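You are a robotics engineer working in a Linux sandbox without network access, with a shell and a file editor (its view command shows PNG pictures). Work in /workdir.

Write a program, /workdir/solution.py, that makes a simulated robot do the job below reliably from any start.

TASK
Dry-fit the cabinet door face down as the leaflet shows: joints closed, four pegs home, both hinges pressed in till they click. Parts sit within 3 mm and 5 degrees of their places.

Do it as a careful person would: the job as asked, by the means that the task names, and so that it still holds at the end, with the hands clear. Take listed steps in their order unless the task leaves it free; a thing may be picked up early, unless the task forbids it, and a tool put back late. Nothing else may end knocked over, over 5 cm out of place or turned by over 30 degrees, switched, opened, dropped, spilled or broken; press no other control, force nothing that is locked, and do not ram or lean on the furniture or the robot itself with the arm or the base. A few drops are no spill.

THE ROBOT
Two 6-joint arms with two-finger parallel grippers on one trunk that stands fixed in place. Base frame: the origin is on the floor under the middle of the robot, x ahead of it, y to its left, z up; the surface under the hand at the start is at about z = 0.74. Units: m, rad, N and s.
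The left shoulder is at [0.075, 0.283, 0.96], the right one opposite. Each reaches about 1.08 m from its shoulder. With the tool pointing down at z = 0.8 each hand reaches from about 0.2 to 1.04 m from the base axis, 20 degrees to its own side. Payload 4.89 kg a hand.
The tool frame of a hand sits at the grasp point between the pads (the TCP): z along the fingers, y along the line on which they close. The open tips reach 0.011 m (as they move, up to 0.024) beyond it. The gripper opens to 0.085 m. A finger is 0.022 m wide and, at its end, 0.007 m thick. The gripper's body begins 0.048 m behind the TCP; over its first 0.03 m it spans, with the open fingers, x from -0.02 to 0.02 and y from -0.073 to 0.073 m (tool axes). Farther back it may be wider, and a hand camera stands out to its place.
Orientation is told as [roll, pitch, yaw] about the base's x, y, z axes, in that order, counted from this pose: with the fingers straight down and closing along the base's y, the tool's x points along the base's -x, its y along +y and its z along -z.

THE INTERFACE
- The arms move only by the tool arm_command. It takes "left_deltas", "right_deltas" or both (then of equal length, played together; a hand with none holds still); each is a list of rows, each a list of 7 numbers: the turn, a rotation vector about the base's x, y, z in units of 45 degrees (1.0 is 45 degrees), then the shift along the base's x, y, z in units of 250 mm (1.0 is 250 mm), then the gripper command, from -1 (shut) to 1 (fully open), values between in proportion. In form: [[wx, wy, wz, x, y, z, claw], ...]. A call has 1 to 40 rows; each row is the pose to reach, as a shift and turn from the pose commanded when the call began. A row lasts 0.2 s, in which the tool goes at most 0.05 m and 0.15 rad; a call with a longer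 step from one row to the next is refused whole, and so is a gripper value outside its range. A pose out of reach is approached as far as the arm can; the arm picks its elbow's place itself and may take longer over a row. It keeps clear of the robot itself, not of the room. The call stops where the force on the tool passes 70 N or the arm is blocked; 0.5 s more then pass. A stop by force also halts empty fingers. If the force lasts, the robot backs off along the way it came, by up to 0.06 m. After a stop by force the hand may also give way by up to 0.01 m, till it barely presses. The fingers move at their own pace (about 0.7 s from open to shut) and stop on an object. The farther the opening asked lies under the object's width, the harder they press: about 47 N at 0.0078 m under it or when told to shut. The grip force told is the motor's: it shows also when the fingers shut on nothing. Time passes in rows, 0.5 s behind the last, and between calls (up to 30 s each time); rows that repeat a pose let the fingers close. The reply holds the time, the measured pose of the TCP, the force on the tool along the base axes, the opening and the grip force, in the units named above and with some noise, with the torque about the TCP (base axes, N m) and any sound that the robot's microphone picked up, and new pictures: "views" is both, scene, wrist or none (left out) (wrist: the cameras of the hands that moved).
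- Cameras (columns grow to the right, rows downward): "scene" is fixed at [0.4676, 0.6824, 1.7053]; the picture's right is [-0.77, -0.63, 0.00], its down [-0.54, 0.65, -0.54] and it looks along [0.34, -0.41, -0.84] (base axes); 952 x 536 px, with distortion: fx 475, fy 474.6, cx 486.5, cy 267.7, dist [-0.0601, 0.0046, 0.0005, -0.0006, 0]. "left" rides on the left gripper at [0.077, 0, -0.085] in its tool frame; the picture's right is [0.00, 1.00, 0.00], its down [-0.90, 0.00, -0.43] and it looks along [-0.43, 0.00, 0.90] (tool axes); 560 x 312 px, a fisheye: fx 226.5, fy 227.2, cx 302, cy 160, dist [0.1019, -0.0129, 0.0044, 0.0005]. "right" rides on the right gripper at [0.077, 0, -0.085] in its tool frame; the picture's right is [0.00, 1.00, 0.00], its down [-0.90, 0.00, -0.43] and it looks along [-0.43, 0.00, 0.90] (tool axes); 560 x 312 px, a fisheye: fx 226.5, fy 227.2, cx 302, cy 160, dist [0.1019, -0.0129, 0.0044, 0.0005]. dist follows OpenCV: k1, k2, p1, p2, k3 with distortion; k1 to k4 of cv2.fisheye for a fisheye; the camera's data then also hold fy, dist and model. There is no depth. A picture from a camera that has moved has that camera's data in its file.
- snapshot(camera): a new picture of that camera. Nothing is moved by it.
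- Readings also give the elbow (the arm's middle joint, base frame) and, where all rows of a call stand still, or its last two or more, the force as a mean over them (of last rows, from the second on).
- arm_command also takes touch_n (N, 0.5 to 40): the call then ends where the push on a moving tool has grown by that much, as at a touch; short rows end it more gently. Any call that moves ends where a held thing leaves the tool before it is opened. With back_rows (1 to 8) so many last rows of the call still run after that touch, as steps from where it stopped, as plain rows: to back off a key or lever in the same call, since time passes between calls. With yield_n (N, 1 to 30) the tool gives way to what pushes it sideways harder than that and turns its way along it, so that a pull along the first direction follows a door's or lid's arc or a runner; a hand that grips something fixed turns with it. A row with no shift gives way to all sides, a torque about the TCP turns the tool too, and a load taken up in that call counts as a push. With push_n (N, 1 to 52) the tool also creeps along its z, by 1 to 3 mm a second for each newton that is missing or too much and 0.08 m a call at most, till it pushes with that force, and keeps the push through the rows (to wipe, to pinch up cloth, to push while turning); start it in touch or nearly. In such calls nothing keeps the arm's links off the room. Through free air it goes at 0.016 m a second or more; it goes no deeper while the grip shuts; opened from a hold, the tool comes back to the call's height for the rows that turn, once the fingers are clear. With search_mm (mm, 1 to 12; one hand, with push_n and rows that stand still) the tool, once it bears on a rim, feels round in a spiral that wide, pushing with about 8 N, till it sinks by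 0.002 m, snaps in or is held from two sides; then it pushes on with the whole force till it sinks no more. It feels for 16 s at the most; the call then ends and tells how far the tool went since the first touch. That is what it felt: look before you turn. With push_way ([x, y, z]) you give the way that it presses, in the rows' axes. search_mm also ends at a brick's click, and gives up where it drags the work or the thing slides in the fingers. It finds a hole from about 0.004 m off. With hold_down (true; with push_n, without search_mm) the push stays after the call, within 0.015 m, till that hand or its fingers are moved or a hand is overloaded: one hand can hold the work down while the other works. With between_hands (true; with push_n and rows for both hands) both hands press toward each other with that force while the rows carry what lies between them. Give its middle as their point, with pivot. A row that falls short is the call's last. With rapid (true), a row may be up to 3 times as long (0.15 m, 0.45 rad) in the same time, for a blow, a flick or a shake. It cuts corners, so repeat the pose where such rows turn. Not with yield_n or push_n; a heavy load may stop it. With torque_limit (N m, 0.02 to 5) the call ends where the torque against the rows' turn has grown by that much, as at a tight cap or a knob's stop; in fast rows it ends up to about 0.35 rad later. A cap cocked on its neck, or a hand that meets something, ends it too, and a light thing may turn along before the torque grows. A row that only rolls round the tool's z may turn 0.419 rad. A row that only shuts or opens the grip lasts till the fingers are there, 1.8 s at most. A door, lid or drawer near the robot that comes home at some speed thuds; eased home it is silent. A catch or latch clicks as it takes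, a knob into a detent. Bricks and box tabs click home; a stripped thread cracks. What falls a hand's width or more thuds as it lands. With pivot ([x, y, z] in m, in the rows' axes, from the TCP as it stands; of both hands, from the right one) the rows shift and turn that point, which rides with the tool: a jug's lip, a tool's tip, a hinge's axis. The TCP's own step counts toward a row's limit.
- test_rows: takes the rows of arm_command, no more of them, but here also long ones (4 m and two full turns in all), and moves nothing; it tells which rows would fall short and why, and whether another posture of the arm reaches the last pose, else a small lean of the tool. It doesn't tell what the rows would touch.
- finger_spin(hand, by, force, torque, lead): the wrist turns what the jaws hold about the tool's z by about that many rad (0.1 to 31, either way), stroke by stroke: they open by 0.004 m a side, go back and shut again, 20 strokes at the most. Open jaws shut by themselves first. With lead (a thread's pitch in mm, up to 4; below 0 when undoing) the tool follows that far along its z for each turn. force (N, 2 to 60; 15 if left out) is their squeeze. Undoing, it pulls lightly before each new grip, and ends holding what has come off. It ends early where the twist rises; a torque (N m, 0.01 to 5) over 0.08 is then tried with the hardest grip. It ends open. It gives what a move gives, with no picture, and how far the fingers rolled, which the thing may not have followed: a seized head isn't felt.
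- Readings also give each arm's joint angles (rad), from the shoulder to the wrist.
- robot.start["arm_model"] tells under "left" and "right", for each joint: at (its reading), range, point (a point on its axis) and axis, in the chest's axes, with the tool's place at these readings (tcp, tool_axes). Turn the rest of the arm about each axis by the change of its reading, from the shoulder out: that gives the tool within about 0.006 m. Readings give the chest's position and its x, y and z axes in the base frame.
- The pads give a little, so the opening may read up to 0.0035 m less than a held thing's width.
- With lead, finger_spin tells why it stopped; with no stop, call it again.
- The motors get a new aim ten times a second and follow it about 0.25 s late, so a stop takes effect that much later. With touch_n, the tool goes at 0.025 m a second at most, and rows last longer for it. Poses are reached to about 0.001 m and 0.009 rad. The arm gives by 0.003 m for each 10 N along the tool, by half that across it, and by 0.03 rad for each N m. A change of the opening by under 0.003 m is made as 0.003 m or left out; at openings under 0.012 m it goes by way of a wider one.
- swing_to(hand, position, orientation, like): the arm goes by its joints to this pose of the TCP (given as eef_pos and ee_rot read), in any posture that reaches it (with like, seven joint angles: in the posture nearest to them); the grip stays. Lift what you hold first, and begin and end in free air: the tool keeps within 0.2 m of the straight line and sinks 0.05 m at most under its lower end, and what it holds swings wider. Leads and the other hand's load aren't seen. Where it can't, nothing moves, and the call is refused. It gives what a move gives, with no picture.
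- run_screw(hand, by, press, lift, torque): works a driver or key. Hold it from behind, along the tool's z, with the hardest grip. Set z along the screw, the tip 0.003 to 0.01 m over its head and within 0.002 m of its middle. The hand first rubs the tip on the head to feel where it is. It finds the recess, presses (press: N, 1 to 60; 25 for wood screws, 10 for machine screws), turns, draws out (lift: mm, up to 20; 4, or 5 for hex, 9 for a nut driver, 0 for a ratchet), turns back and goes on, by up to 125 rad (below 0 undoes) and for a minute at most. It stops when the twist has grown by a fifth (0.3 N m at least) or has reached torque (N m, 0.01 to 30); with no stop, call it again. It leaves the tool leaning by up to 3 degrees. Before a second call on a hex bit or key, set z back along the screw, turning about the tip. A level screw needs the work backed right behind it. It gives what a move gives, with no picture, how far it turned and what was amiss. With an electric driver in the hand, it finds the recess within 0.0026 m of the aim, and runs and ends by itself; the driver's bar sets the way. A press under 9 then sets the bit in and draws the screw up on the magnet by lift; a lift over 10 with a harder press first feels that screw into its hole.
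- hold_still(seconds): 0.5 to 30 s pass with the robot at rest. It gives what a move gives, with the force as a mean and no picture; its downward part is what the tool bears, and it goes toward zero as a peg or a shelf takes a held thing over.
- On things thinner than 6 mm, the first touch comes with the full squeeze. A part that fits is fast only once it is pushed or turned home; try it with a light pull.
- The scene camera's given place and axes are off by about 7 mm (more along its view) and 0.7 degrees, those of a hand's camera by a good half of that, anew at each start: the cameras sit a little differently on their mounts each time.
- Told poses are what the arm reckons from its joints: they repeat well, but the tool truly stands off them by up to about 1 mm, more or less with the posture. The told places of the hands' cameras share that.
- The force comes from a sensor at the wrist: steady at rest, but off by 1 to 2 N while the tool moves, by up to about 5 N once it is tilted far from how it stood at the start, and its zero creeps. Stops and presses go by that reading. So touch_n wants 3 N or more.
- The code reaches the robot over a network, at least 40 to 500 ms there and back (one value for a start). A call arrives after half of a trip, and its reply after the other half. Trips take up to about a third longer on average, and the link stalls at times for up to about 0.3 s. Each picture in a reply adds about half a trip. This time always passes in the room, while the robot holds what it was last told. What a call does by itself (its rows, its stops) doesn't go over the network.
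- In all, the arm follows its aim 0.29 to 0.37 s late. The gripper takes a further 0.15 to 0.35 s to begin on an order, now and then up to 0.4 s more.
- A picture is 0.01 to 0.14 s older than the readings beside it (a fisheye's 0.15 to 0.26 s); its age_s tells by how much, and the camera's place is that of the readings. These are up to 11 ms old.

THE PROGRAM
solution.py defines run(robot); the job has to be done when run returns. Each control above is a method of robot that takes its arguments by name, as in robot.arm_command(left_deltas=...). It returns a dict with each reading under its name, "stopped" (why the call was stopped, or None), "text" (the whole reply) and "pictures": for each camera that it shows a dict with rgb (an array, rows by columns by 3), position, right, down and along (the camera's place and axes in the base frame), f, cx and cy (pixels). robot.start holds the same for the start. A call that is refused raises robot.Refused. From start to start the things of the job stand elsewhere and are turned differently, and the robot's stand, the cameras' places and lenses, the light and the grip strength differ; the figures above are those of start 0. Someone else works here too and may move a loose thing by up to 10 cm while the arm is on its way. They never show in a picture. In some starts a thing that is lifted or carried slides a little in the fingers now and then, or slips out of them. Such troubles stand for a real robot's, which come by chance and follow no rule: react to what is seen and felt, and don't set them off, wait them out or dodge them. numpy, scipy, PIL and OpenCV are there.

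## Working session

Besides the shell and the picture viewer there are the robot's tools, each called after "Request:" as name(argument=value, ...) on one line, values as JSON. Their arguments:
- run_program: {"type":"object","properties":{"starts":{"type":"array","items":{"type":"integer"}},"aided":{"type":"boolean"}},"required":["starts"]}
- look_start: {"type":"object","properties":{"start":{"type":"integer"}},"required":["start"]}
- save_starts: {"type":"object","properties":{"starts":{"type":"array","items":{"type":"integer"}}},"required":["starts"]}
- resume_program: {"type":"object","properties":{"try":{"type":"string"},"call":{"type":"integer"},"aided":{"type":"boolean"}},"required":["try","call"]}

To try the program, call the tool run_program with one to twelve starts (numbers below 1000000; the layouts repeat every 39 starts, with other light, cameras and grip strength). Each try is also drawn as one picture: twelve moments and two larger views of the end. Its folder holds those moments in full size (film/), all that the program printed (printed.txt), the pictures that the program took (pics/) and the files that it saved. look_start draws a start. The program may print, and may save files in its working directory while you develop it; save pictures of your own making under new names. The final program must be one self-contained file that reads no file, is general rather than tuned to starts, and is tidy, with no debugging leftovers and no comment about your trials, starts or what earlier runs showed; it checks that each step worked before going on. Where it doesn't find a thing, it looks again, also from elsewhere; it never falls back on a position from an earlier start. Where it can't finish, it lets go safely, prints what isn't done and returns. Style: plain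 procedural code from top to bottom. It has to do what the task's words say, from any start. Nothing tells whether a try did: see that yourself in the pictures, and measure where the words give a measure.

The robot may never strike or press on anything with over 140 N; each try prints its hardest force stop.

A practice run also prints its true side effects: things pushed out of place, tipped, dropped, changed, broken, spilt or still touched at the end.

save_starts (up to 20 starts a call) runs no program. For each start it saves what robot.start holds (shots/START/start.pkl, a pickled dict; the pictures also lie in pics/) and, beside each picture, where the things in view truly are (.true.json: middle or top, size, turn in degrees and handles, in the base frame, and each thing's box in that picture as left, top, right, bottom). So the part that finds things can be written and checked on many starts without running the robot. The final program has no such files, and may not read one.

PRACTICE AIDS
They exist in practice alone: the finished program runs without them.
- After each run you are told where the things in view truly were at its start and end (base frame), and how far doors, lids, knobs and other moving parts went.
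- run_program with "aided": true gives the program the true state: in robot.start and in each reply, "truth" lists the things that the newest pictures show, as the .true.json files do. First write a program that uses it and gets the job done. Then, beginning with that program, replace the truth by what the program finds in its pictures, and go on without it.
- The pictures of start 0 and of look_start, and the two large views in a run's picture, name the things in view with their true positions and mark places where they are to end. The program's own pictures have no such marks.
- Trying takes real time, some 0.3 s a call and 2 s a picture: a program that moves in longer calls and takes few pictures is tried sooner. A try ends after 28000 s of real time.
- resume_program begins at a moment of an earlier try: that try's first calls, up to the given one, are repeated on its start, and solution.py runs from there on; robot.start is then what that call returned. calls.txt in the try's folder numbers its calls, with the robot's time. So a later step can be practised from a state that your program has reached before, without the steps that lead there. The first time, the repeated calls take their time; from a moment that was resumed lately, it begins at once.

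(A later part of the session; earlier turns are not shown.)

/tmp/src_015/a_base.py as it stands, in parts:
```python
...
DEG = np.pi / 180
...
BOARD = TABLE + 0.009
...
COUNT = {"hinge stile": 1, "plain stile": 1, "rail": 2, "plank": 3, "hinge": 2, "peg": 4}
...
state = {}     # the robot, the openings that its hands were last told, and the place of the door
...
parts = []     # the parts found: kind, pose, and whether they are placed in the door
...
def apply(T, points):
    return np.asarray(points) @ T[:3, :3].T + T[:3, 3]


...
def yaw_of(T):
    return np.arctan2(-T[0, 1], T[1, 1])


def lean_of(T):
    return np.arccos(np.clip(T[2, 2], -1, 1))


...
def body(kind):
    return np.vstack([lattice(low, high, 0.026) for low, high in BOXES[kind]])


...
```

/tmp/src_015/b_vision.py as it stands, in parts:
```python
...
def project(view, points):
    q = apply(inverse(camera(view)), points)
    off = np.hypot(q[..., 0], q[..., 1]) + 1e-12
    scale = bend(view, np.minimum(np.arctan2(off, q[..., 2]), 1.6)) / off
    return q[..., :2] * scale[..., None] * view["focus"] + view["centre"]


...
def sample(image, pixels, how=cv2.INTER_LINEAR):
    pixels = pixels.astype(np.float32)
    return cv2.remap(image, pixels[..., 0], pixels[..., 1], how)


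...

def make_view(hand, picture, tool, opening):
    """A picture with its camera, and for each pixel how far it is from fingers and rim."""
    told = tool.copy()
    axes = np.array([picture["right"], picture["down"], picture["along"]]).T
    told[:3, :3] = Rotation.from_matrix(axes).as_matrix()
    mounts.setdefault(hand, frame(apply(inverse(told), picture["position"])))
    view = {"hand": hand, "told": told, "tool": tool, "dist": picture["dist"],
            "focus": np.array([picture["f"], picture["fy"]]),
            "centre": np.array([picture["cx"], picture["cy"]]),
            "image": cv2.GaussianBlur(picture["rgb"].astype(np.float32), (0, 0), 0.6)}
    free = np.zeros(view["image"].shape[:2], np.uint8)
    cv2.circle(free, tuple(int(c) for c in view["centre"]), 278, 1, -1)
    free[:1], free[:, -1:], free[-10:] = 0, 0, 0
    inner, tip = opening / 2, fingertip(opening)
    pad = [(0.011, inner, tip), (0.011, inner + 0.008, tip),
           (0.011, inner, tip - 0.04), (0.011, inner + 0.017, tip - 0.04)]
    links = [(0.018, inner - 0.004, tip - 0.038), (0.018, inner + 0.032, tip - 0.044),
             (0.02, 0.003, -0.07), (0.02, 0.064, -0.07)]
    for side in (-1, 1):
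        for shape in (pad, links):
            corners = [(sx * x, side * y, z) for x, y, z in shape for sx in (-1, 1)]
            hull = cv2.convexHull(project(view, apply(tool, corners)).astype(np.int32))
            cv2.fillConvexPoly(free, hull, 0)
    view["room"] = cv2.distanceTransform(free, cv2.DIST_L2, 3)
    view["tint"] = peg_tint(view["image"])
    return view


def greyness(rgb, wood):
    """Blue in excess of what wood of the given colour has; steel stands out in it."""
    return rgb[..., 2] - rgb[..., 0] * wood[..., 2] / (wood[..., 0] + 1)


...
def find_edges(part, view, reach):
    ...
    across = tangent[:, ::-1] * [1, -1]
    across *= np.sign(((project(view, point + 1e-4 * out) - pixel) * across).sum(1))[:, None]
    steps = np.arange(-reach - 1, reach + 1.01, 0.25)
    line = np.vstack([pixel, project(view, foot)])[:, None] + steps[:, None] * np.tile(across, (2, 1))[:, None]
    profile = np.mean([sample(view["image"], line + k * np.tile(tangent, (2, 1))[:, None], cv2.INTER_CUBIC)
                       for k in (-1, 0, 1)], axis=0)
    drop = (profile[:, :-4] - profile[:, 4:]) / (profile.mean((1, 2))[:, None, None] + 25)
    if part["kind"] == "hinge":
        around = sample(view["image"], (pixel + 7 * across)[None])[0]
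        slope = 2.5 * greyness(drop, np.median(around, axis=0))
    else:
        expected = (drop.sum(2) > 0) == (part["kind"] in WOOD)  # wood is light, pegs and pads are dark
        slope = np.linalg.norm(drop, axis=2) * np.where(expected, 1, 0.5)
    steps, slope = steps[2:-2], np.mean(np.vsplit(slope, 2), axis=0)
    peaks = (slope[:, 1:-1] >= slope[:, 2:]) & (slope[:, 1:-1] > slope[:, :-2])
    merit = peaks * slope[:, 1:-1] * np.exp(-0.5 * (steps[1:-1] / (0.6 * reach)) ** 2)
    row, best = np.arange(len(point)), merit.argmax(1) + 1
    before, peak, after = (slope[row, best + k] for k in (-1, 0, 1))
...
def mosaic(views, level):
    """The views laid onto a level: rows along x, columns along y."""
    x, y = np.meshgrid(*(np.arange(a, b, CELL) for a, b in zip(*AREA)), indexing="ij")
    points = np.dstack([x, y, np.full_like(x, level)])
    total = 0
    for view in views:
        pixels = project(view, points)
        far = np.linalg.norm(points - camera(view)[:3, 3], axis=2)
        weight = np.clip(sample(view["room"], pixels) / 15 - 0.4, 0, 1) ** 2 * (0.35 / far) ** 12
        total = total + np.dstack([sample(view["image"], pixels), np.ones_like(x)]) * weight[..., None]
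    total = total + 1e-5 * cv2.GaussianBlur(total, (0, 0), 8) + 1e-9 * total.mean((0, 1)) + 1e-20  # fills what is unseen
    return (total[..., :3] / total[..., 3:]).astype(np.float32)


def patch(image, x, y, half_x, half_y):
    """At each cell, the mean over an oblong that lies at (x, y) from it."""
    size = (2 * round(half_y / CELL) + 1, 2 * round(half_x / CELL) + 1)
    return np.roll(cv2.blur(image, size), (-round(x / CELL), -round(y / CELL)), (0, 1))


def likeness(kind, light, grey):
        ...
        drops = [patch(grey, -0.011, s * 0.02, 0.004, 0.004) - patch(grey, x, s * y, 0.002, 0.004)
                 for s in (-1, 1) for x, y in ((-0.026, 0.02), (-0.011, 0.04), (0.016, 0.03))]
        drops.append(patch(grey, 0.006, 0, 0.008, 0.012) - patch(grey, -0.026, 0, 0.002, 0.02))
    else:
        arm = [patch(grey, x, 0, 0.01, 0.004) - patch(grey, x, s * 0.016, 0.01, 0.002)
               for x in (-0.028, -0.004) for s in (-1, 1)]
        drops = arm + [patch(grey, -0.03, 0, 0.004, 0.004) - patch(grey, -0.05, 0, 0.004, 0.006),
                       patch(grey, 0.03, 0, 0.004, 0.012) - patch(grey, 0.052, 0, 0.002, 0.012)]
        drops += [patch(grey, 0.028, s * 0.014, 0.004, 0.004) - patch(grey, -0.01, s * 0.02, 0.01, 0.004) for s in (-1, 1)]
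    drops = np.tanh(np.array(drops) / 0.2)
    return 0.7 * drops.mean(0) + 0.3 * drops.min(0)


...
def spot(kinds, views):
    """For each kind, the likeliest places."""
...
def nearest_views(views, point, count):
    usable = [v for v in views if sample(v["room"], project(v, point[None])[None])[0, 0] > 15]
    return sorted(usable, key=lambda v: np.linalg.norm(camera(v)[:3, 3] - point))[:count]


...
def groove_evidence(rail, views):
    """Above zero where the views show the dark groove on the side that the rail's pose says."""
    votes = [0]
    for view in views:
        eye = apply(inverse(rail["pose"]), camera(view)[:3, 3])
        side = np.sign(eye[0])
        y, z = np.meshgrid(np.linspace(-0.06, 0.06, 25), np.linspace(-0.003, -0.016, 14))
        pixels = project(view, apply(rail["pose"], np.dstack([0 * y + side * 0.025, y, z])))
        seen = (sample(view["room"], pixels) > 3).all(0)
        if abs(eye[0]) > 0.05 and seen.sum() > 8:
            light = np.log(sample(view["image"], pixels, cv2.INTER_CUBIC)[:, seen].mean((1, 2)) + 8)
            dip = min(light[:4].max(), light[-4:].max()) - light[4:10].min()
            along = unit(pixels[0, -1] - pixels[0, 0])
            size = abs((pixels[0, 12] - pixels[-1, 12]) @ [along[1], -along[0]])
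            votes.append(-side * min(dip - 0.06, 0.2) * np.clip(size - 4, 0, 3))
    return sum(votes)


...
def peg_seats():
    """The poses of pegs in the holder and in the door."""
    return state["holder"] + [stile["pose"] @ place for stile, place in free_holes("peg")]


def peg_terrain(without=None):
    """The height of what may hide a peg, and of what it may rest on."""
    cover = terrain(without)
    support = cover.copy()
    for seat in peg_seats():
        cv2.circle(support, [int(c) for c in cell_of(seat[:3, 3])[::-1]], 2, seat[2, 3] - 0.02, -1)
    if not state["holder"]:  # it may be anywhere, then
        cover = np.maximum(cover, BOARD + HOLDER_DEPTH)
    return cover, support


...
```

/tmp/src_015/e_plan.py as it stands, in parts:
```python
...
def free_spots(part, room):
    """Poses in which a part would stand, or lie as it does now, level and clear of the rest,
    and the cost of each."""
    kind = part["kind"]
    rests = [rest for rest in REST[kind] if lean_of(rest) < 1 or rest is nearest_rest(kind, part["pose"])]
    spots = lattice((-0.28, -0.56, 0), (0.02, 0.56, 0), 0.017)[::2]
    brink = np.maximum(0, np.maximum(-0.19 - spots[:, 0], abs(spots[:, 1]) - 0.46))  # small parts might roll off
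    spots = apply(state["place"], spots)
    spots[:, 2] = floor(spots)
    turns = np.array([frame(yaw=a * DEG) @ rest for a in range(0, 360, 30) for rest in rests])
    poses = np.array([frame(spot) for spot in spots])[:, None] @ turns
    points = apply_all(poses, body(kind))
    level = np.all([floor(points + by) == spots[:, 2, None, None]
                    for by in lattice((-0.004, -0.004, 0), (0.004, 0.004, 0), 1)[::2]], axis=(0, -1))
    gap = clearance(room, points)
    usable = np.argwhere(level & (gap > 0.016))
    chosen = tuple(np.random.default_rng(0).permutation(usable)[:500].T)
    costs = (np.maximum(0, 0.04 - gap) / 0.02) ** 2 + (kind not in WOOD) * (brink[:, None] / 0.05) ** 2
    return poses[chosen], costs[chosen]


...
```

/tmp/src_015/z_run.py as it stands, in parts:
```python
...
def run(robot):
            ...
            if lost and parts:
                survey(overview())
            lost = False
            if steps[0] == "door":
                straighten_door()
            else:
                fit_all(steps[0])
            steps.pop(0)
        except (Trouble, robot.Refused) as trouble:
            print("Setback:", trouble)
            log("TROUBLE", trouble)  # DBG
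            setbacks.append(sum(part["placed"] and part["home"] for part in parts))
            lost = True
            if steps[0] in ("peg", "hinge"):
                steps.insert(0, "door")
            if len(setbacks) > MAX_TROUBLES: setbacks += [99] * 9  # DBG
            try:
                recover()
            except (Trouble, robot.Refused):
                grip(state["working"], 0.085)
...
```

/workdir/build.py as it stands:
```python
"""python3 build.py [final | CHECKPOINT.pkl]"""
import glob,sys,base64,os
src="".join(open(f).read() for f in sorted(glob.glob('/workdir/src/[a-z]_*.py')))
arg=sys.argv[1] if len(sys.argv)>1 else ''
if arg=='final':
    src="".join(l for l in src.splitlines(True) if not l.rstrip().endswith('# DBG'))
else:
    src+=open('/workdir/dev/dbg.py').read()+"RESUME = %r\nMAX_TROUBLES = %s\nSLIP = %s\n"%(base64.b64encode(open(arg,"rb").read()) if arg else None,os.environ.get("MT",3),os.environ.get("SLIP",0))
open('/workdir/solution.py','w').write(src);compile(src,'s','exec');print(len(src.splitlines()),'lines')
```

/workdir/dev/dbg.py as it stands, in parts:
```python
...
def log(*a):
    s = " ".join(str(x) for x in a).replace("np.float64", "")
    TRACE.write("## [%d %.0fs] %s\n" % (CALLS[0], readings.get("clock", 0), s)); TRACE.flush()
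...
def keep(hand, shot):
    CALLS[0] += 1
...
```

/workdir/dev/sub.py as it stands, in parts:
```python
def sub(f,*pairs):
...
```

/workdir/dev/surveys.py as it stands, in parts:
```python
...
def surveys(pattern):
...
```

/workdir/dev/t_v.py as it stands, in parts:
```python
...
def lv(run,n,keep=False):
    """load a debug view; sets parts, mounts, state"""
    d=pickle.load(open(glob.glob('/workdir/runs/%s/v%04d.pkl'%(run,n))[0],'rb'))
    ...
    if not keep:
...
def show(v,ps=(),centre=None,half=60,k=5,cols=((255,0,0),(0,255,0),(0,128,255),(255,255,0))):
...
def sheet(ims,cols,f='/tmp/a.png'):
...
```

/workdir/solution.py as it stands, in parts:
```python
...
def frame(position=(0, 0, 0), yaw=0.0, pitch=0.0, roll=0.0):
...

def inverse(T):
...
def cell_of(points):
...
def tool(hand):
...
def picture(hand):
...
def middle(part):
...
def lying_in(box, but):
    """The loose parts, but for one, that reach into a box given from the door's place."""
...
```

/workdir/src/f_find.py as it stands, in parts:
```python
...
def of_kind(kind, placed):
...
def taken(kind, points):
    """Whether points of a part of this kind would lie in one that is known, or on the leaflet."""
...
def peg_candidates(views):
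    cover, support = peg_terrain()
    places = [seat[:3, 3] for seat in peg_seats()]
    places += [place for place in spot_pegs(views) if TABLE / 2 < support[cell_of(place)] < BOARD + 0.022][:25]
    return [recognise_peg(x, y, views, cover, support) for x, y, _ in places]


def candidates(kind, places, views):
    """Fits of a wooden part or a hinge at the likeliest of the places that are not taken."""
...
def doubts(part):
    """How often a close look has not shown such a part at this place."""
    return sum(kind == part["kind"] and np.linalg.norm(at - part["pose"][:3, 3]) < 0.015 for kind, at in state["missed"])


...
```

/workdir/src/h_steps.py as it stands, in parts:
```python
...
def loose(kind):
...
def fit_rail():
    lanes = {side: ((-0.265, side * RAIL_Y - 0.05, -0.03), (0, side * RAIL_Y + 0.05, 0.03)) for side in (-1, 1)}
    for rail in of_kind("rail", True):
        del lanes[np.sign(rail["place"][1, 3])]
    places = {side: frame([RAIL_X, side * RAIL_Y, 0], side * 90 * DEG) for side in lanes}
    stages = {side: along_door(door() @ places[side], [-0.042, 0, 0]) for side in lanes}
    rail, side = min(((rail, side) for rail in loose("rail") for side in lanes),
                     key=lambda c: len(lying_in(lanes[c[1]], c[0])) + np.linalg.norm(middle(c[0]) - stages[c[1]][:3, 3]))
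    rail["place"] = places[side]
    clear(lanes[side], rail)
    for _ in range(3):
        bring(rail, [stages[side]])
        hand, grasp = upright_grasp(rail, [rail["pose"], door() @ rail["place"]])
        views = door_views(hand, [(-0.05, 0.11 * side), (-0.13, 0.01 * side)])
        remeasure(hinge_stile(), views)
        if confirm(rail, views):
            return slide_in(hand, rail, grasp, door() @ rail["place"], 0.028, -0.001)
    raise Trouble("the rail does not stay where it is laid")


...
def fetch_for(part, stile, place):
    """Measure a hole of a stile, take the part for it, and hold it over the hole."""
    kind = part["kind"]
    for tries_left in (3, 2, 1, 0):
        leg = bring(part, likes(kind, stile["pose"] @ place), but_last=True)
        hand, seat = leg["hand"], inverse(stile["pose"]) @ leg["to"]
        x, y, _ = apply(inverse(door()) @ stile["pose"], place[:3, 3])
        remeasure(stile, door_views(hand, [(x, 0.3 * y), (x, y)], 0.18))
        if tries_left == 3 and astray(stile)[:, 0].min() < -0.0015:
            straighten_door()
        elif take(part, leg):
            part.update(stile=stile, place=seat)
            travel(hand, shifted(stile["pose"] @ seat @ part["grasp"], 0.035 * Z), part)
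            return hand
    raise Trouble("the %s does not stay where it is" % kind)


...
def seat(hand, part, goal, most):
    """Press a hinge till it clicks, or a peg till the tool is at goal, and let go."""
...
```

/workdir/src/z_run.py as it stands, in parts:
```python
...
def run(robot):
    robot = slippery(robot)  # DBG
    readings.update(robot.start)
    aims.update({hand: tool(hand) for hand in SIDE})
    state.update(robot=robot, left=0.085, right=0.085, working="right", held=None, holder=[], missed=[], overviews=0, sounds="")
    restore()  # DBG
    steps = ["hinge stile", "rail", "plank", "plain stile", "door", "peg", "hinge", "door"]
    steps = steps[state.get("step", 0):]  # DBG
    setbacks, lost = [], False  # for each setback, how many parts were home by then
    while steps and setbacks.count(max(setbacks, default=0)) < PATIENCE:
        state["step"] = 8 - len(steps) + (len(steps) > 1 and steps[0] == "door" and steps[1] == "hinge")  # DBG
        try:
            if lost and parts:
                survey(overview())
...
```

```bash
cd /workdir; cat dev/t_hinge.py; cat dev/t_v.py; cat dev/surveys.py; grep -n "INJECT\|TROUBLE\|candidates plank\|found.*plank" runs/014_start110/trace.txt | head -40
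```

```text
exec(open('/workdir/dev/t_v.py').read())
import time
sys.path.insert(0,'/workdir/dev')
from surveys import surveys
ims=[]
for run,n,ns in surveys('01[1234]*'):
    if '%s:%d'%(run[-3:].lstrip('t'),n) not in sys.argv[1:]: continue
    t0=time.time();vs=[lv(run,k) for k in ns];state.setdefault('missed',[]);state['overviews']=3
    parts[:]=[p for p in parts if p['placed'] or p['kind']!='hinge']
    found=sorted(candidates('hinge',spot(SHAPES['hinge'],vs),vs),key=lambda p:-p['score']);keep=[]
    for p in found:
        if not taken('hinge',apply(p['pose'],body('hinge')*0.6)) and len(keep)<4: keep.append(p);parts.append(p)
    m=2-len(of_kind('hinge',True))
    print(run[-3:],n,'loose',m,' | '.join('%.2f (%.3f %.3f %.3f) %.0f%s'%(p['score'],*p['pose'][:3,3],lean_of(p['pose'])/DEG,'' if p['level'] else 'T') for p in keep[:m+1]),'%.0fs'%(time.time()-t0),flush=True)
    p=keep[m-1];near=nearest_views(vs,p['pose'][:3,3],3)
    ims+=[show(v,[p],p['pose'][:3,3],half=32,k=4) for v in near]
sheet(ims,6)
import sys,glob,pickle,os
import numpy as np,cv2
for f in sorted(glob.glob('/workdir/src/[a-z]_*.py')): exec(compile(open(f).read(),f,'exec'))
np.set_printoptions(precision=4,suppress=True,linewidth=200)
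def log(*a): print(*a)
def describe(part):
    if "pose" not in part: return part["kind"]
    T = part["pose"]; return "%s %s yaw %.1f lean %.1f" % (part["kind"], T[:3, 3], yaw_of(T) / DEG, lean_of(T) / DEG)
def offset_mm(a, b):
    return "%s %.2fdeg" % (((b[:3, 3] - a[:3, 3]) * 1000).round(1), turn_vector(b[:3, :3] @ a[:3, :3].T)[2] / DEG)
def lv(run,n,keep=False):
    """load a debug view; sets parts, mounts, state"""
    d=pickle.load(open(glob.glob('/workdir/runs/%s/v%04d.pkl'%(run,n))[0],'rb'))
    pic=d['pic'];pic['rgb']=cv2.imdecode(pic['rgb'],1);readings.update(d['rd'])
    if not keep:
        mounts.update(d['mounts']);parts[:]=d['parts'];state['place']=d['place'];state.update(d.get('state',{}))
    v=make_view(d['h'],pic,tool(d['h']),readings[d['h']+'_width']);v['rgb']=pic['rgb'];v['n']=n
    return v
def nums(run): return sorted(int(f[-8:-4]) for f in glob.glob('/workdir/runs/%s/v*.pkl'%run))
def show(v,ps=(),centre=None,half=60,k=5,cols=((255,0,0),(0,255,0),(0,128,255),(255,255,0))):
    im=v['rgb']
    if centre is None: x0=y0=0;k=k if k!=5 else 2;crop=im
    else:
        c=project(v,np.array(centre)[None])[0];x0=int(np.clip(c[0]-half,0,im.shape[1]-2*half));y0=int(np.clip(c[1]-half,0,im.shape[0]-2*half));crop=im[y0:y0+2*half,x0:x0+2*half]
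    out=cv2.resize(crop,None,fx=k,fy=k,interpolation=cv2.INTER_CUBIC)
    for i,p in enumerate(ps):
        q=outline(p,v)[0]
        if len(q):
            for u in project(v,q): cv2.circle(out,(int((u[0]-x0+.5)*k),int((u[1]-y0+.5)*k)),1,cols[i%len(cols)],-1)
    cv2.putText(out,str(v['n']),(4,14),0,.5,(255,255,0),1)
    return out
def sheet(ims,cols,f='/tmp/a.png'):
    ims=list(ims)
    while len(ims)%cols: ims.append(0*ims[0])
    cv2.imwrite(f,np.vstack([np.hstack(ims[i:i+cols]) for i in range(0,len(ims),cols)])[...,::-1])
"""list the surveys of the runs: (run, call of the log line, view numbers)"""
import glob,re
def surveys(pattern):
    out=[]
    for f in sorted(glob.glob('/workdir/runs/%s/trace.txt'%pattern)):
        run=f.split('/')[-2];high=[];seen=set();ns=set(int(p[-8:-4]) for p in glob.glob(f[:-9]+'v*.pkl'))
        for l in open(f):
            if l[0]!='#':
                m=re.match(r'(\d+) .*p=\[(.*?)\]',l);p=[float(x) for x in m[2].split(',')]
                if abs(p[2]-1.02)<0.003 and int(m[1])+1 in ns: high.append(int(m[1])+1)
            elif 'candidates' in l:
                n=int(l.split('[')[1].split()[0])
                if n not in seen: seen.add(n);out.append((run,n,high[-12:]))
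    return out
if __name__=='__main__':
    for s in surveys('01[124]*'): print(s[0],s[1],s[2][0],len(s[2]),end=' | ')
36:## [48 99s] candidates plank [(1.0), (1.0), (0.98), (0.98), (0.39), (0.24)]
37:## [48 99s] found plank [0.6896 0.3547 0.761 ] yaw 84.9 lean 0.0
38:## [48 99s] found plank [0.6876 0.2638 0.761 ] yaw 91.5 lean 0.0
39:## [48 99s] found plank [0.7568 0.5176 0.761 ] yaw 31.0 lean 0.0
58:## [55 147s] TROUBLE a finger met something beside the rail
80:## [83 196s] candidates plank [(1.0), (0.99), (0.99), (0.56), (0.3), (0.26)]
81:## [83 196s] found plank [0.6877 0.2637 0.761 ] yaw 91.5 lean 0.0
82:## [83 196s] found plank [0.6896 0.3547 0.761 ] yaw 85.0 lean 0.0
83:## [83 196s] found plank [0.7567 0.5176 0.761 ] yaw 31.0 lean 0.0
159:## [139 347s] INJECT rail 2 3
162:## [140 349s] TROUBLE a part slipped out of the left hand
183:## [168 398s] candidates plank [(0.99), (0.98), (0.98), (0.96), (0.61), (0.29)]
184:## [168 398s] found plank [0.6896 0.3547 0.761 ] yaw 85.1 lean 0.0
185:## [168 398s] found plank [0.7567 0.5177 0.761 ] yaw 31.0 lean 0.0
186:## [168 398s] found plank [0.6854 0.6902 0.752 ] yaw 89.9 lean 0.0
343:## [287 707s] INJECT plank 13 16
347:## [288 711s] TROUBLE a part slipped out of the left hand
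365:## [315 757s] candidates plank [(0.65), (0.44), (0.4), (0.35)]
390:## [341 832s] candidates plank [(0.7), (0.47), (0.38), (0.37)]
416:## [368 909s] candidates plank [(0.67), (0.43), (0.35), (0.28)]
426:## [368 909s] TROUBLE no plank is to be seen
445:## [396 987s] candidates plank [(0.41), (0.4), (0.37), (0.35)]
470:## [422 1063s] candidates plank [(0.69), (0.68), (0.38), (0.38)]
495:## [448 1137s] candidates plank [(0.67), (0.39), (0.38), (0.3)]
505:## [448 1137s] TROUBLE no plank is to be seen
525:## [477 1216s] candidates plank [(0.68), (0.43), (0.42), (0.35)]
550:## [503 1292s] candidates plank [(0.68), (0.38), (0.38), (0.36)]
575:## [529 1367s] candidates plank [(0.67), (0.39), (0.36), (0.31)]
585:## [529 1367s] TROUBLE no plank is to be seen
604:## [557 1445s] candidates plank [(0.69), (0.41), (0.37), (0.33)]
629:## [583 1520s] candidates plank [(0.69), (0.37), (0.36), (0.36)]
654:## [609 1595s] candidates plank [(0.66), (0.39), (0.36), (0.29)]
664:## [609 1595s] TROUBLE no plank is to be seen
683:## [637 1673s] candidates plank [(0.72), (0.42), (0.36), (0.34)]
708:## [663 1749s] candidates plank [(0.42), (0.38), (0.35), (0.31)]
733:## [689 1823s] candidates plank [(0.38), (0.37), (0.32), (0.3)]
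743:## [689 1823s] TROUBLE no plank is to be seen
762:## [717 1901s] candidates plank [(0.66), (0.42), (0.38), (0.33)]
787:## [743 1976s] candidates plank [(0.68), (0.39), (0.36), (0.29)]
812:## [769 2051s] candidates plank [(0.66), (0.39), (0.38), (0.35)]
```

```bash
cd /workdir; export OMP_NUM_THREADS=1 OPENBLAS_NUM_THREADS=1; time timeout 500 python3 dev/mock.py 25 2>&1 | tail -15
```

```text
    take peg [ 0.9   -0.16   0.769] yaw -0.0 lean 0.0 right cost 3.1 tool [ 0.897 -0.16   0.8  ] [  0. -10.   0.] -> [ 0.701 -0.139  0.8  ] [  0. -10. -30.] False
    take hinge [0.934 0.395 0.761] yaw 92.7 lean 104.0 left cost 10.0 tool [0.934 0.39  0.784] [ 1. -0. 93.] -> [0.718 0.46  0.784] [-10.   0. -30.] False
25 takes 19 maxcost 10.0 calls 359 rows 2662 pics 104 cpu 47
real	0m47.260s
user	0m42.111s
sys	0m5.111s
```

```bash
cd /workdir; cat > dev/t_wood.py <<'E'
exec(open('/workdir/dev/t_v.py').read())
import time
sys.path.insert(0,'/workdir/dev')
from surveys import surveys
ims=[];kind=sys.argv[1]
for run,n,ns in surveys('01[12345]*'):
    if '%s:%d'%(run[-3:].lstrip('t'),n) not in sys.argv[2:]: continue
    t0=time.time();vs=[lv(run,k) for k in ns];state.setdefault('missed',[]);state['overviews']=3
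    parts[:]=[p for p in parts if p['placed'] or (p['kind']!=kind and p is not state.get('held'))]
    found=sorted(candidates(kind,spot([kind],vs),vs),key=lambda p:-p['score']);keep=[]
    for p in found:
        if not taken(kind,apply(p['pose'],body(kind)*0.6)) and len(keep)<4: keep.append(p);parts.append(p)
    m=COUNT[kind]-len(of_kind(kind,True))
    print(run[-3:],n,'loose',m,' | '.join('%.2f (%.3f %.3f %.3f) yaw %.0f %.0f%s'%(p['score'],*p['pose'][:3,3],yaw_of(p['pose'])/DEG,lean_of(p['pose'])/DEG,'' if p['level'] else 'T') for p in keep[:m+1]),'%.0fs'%(time.time()-t0),flush=True)
    p=keep[m-1];near=nearest_views(vs,p['pose'][:3,3],3)
    ims+=[show(v,[p],p['pose'][:3,3],half=110,k=2) for v in near]
sheet(ims,3)
E
python3 dev/t_wood.py plank 110:315 110:341
```

```text
110 315 loose 1 0.65 (1.130 -0.603 0.768) yaw 169 10T | 0.44 (0.536 0.862 0.761) yaw 90 11T 5s
110 341 loose 1 0.71 (1.135 -0.615 0.772) yaw -6 18T | 0.54 (1.076 -0.582 0.776) yaw -5 20T 4s
```

```bash
cd /workdir; cat > /tmp/m.py <<'E'
exec(open('/workdir/dev/t_v.py').read())
sys.path.insert(0,'/workdir/dev')
from surveys import surveys
for run,n,ns in surveys('014_start110'):
    if n==315:
        vs=[lv(run,k) for k in ns]
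        m=mosaic(vs,BOARD+0.016)
        cv2.imwrite('/tmp/a.png',cv2.resize(m[::-1,::-1,::-1],None,fx=2,fy=2))
E
python3 /tmp/m.py; sed -n 335,350p runs/014_start110/trace.txt | cut -c1-220; grep -i plank runs/014_start110/printed.txt | tail; ls runs/014_start110 | grep -v pkl
```

```text
279 692.0 l n=19  e=[0.5 0.3 0.4] p=[0.7161, 0.6653, 0.8611] r=[0.01, 0.0, 2.384] F=[-0.1, -0.2, -0.6] w=0.0631  
280 694.8 l n=9  e=[0.4 0.1 0.5] p=[0.6859, 0.8153, 0.8538] r=[0.003, -0.003, 3.136] F=[0.0, -0.4, 0.1] w=0.0631  
282 697.7 l n=5  e=[0.4 0.5 0.4] p=[0.6858, 0.6907, 0.8537] r=[0.003, -0.003, 3.136] F=[-0.2, 0.0, -0.2] w=0.0631  
## [283 698s] confirm plank 0.99 plank [0.6852 0.6902 0.752 ] yaw 89.8 lean 0.0 moved [-0.1  0.   0. ] -0.07deg
284 700.0 l n=3  e=[-0.2  0.   0.2] p=[0.685, 0.6902, 0.7915] r=[0.003, -0.005, 3.136] F=[-0.1, -0.1, -0.4] w=0.0631  
285 702.4 l n=7 {'touch_n': 7} e=[-0.1  0.1  0.5] p=[0.6851, 0.6903, 0.7638] r=[0.003, -0.003, 3.136] F=[0.0, -0.2, -0.3] w=0.0631  
286 705.0 l n=2  e=[-0.2  0.   0.6] p=[0.685, 0.6902, 0.7639] r=[0.003, -0.003, 3.136] F=[0.0, -0.4, -0.2] w=0.0500  
287 706.6 l n=3  e=[-0.   0.3  0.1] p=[0.6852, 0.6905, 0.7934] r=[0.003, -0.003, 3.136] F=[-0.2, -0.7, -0.8] w=0.0500  
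## [287 707s] INJECT plank 13 16
288 710.9 l n=20  e=[0. 0. 0.] p=[0.5894, 0.1297, 0.7978] r=[0.007, -0.002, 1.566] F=[0.1, 0.2, -0.3] w=0.0568 injected: the held thing left the tool thud
## [288 711s] HEARD thud
## [288 711s] STOPPED injected: the held thing left the tool
## [288 711s] TROUBLE a part slipped out of the left hand
289 713.0 l n=2  e=[0.8 0.7 0.2] p=[0.5902, 0.1304, 0.798] r=[0.005, 0.002, 1.567] F=[-0.3, 0.3, -0.7] w=0.0680  
290 714.6 l n=3  e=[0.4 0.4 0.2] p=[0.5903, 0.13, 0.868] r=[0.005, 0.002, 1.567] F=[0.0, 0.0, -0.4] w=0.0680  
291 719.2 l n=18  e=[0.6 1.  0.2] p=[0.6606, 0.661, 1.0202] r=[0.0, -0.002, -0.002] F=[0.0, 0.4, -0.3] w=0.0848  
Setback: no plank is to be seen
Setback: no plank is to be seen
Setback: no plank is to be seen
Setback: no plank is to be seen
Setback: no plank is to be seen
Setback: no plank is to be seen
Setback: no plank is to be seen
Setback: no plank is to be seen
Setback: no plank is to be seen
Not done: plank, plain stile, door, peg, hinge
calls.txt
film
film.png
pics
printed.txt
solution.py
trace.txt[ WARN:0@0.688] global loadsave.cpp:1063 imwrite_ Unsupported depth image for selected encoder is fallbacked to CV_8U.
```

View /tmp/a.png

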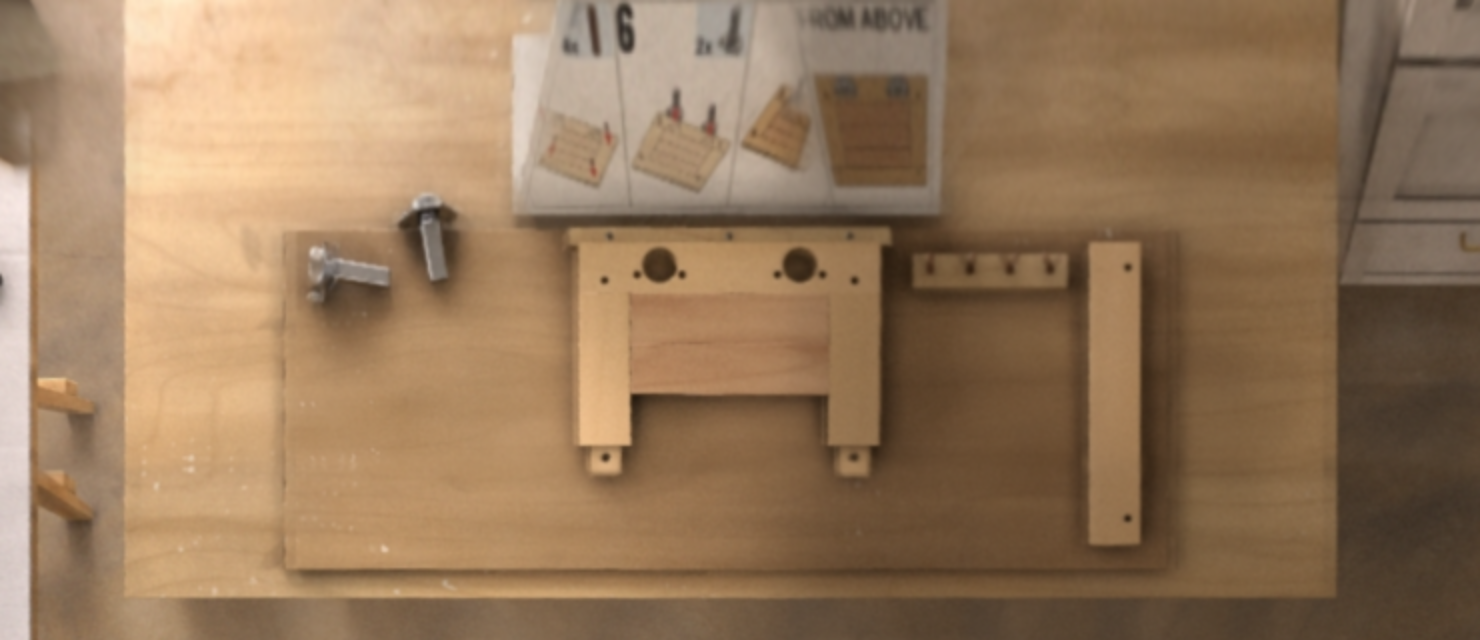

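```bash
cd /workdir; cp -r src /tmp/src_016pre; python3 build.py final; awk 'length>120{print FILENAME": "FNR": "length}' solution.py; python3 -m pyflakes solution.py 2>&1 | head; python3 - <<'E'
import ast,re,collections
s=open('/workdir/solution.py').read();t=ast.parse(s)
names=[n.name for n in t.body if isinstance(n,(ast.FunctionDef,ast.ClassDef))]
for n in t.body:
    if isinstance(n,ast.Assign):
        for tg in n.targets:
            names+=[x.id for x in ast.walk(tg) if isinstance(x,ast.Name)]
cnt=collections.Counter(x.id for x in ast.walk(t) if isinstance(x,ast.Name) and isinstance(x.ctx,ast.Load))
print('unused',[n for n in names if cnt[n]==0])
print('dups',[n for n,c in collections.Counter(names).items() if c>1])
# unused locals
for f in t.body:
    if isinstance(f,ast.FunctionDef):
        st={x.id for x in ast.walk(f) if isinstance(x,ast.Name) and isinstance(x.ctx,ast.Store)}|{a.arg for a in f.args.args}
        ld={x.id for x in ast.walk(f) if isinstance(x,ast.Name) and isinstance(x.ctx,ast.Load)}
        u=st-ld-{'_'}
        if u: print(f.name,u)
        sh=st&set(names)
        if sh: print('  shadows',f.name,sh)
E
```

```text
1809 lines
solution.py: 387: 121
solution.py: 423: 123
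solution.py: 1137: 121
solution.py: 1527: 121
solution.py: 1781: 128
python3.13: No module named pyflakes
unused ['run']
dups ['REST']
  shadows make_view {'tool', 'picture'}
  shadows find_edges {'around'}
  shadows groove_evidence {'dip'}
  shadows peg_terrain {'seat'}
  shadows free_spots {'spot'}
  shadows peg_candidates {'seat'}
  shadows fetch_for {'seat'}
```

```bash
cd /workdir; cat dev/sub.py; cat > /tmp/e.py <<'E'
exec(open('/workdir/dev/sub.py').read())
sub('b_vision.py',
 ('def make_view(hand, picture, tool, opening):','def make_view(hand, shot, pose, opening):'),
 ('''    told = tool.copy()
    axes = np.array([picture["right"], picture["down"], picture["along"]]).T''','''    told = pose.copy()
    axes = np.array([shot["right"], shot["down"], shot["along"]]).T'''),
 ('inverse(told), picture["position"])','inverse(told), shot["position"])'),
 ('''"tool": tool, "dist": picture["dist"],
            "focus": np.array([picture["f"], picture["fy"]]),
            "centre": np.array([picture["cx"], picture["cy"]]),
            "image": cv2.GaussianBlur(picture["rgb"]''','''"tool": pose, "dist": shot["dist"],
            "focus": np.array([shot["f"], shot["fy"]]),
            "centre": np.array([shot["cx"], shot["cy"]]),
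            "image": cv2.GaussianBlur(shot["rgb"]'''),
 ('project(view, apply(tool, corners))','project(view, apply(pose, corners))'),
 ('''        around = sample(view["image"], (pixel + 7 * across)[None])[0]
        slope = 2.5 * greyness(drop, np.median(around, axis=0))''','''        beside = sample(view["image"], (pixel + 7 * across)[None])[0]
        slope = 2.5 * greyness(drop, np.median(beside, axis=0))'''),
 ('            dip = min(light[:4]','            shade = min(light[:4]'),
 ('min(dip - 0.06, 0.2)','min(shade - 0.06, 0.2)'),
 ('''    for seat in peg_seats():
        cv2.circle(support, [int(c) for c in cell_of(seat[:3, 3])[::-1]], 2, seat[2, 3] - 0.02, -1)''','''    for T in peg_seats():
        cv2.circle(support, [int(c) for c in cell_of(T[:3, 3])[::-1]], 2, T[2, 3] - 0.02, -1)'''),
 ('''    total = total + 1e-5 * cv2.GaussianBlur(total, (0, 0), 8) + 1e-9 * total.mean((0, 1)) + 1e-20  # fills what is unseen
''','''    unseen = 1e-5 * cv2.GaussianBlur(total, (0, 0), 8) + 1e-9 * total.mean((0, 1)) + 1e-20
    total = total + unseen
'''),
 ('''        drops += [patch(grey, 0.028, s * 0.014, 0.004, 0.004) - patch(grey, -0.01, s * 0.02, 0.01, 0.004) for s in (-1, 1)]''',
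  '''        drops += [patch(grey, 0.028, s * 0.014, 0.004, 0.004) - patch(grey, -0.01, s * 0.02, 0.01, 0.004)
                  for s in (-1, 1)]'''),
)
sub('e_plan.py',('np.array([frame(spot) for spot in spots])','np.array([frame(at) for at in spots])'))
sub('f_find.py',('[seat[:3, 3] for seat in peg_seats()]','[T[:3, 3] for T in peg_seats()]'),
 ('''    return sum(kind == part["kind"] and np.linalg.norm(at - part["pose"][:3, 3]) < 0.015 for kind, at in state["missed"])''',
  '''    return sum(kind == part["kind"] and np.linalg.norm(at - part["pose"][:3, 3]) < 0.015
               for kind, at in state["missed"])'''))
sub('h_steps.py',('hand, seat = leg["hand"]','hand, hole_place = leg["hand"]'),('part.update(stile=stile, place=seat)','part.update(stile=stile, place=hole_place)'),
 ('stile["pose"] @ seat @ part["grasp"]','stile["pose"] @ hole_place @ part["grasp"]'),
 ('''    rail, side = min(((rail, side) for rail in loose("rail") for side in lanes),
                     key=lambda c: len(lying_in(lanes[c[1]], c[0])) + np.linalg.norm(middle(c[0]) - stages[c[1]][:3, 3]))
''','''    choices = [(len(lying_in(lanes[side], rail)) + np.linalg.norm(middle(rail) - stages[side][:3, 3]), rail, side)
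               for rail in loose("rail") for side in lanes]
    _, rail, side = min(choices, key=lambda choice: choice[0])
'''))
sub('z_run.py',('''working="right", held=None, holder=[], missed=[], overviews=0, sounds="")''','''working="right", held=None,
                 holder=[], missed=[], overviews=0, sounds="")'''))
E
python3 /tmp/e.py; python3 build.py final;  awk 'length>120{print FILENAME": "FNR": "length}' solution.py; grep -n "MAX_TROUBLES\|log(\|trace\|keep(\|DBG" solution.py
```

```text
def sub(f,*pairs):
    f='/workdir/src/'+f;s=open(f).read()
    for a,b in pairs:
        if isinstance(a,tuple):
            i=s.index(a[0]);j=s.index(a[1],i) if a[1] else len(s);s=s[:i]+b+s[j:]
        else:
            assert s.count(a)==1,(f,a,s.count(a));s=s.replace(a,b)
    open(f,'w').write(s)
1814 lines
194:    return np.log(np.maximum(rgb, 0) + 8) @ np.float32([1.9, -4.1, 1.9])
440:    images = np.log(rgb.mean(2)), np.log(rgb[..., 2] / rgb[..., 0])
545:            dark = [np.log(sample(view["image"], p).mean((1, 2)).min() + 8) for p in pixels]
560:            light = np.log(sample(view["image"], pixels, cv2.INTER_CUBIC)[:, seen].mean((1, 2)) + 8)
```

```bash
cd /workdir; cat > /tmp/e.py <<'E'
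exec(open('/workdir/dev/sub.py').read())
sub('z_run.py',('''        except (Trouble, robot.Refused) as trouble:
            print("Setback:", trouble)
            log("TROUBLE", trouble)  # DBG
''','''        except (Trouble, ValueError, robot.Refused) as trouble:
            print("Setback:", trouble)
            log("TROUBLE", trouble, "" if isinstance(trouble, Trouble) else __import__("traceback").format_exc())  # DBG
'''))
E
python3 /tmp/e.py; MT=14 python3 build.py; cp -r src /tmp/src_016
```

```text
1895 lines
```

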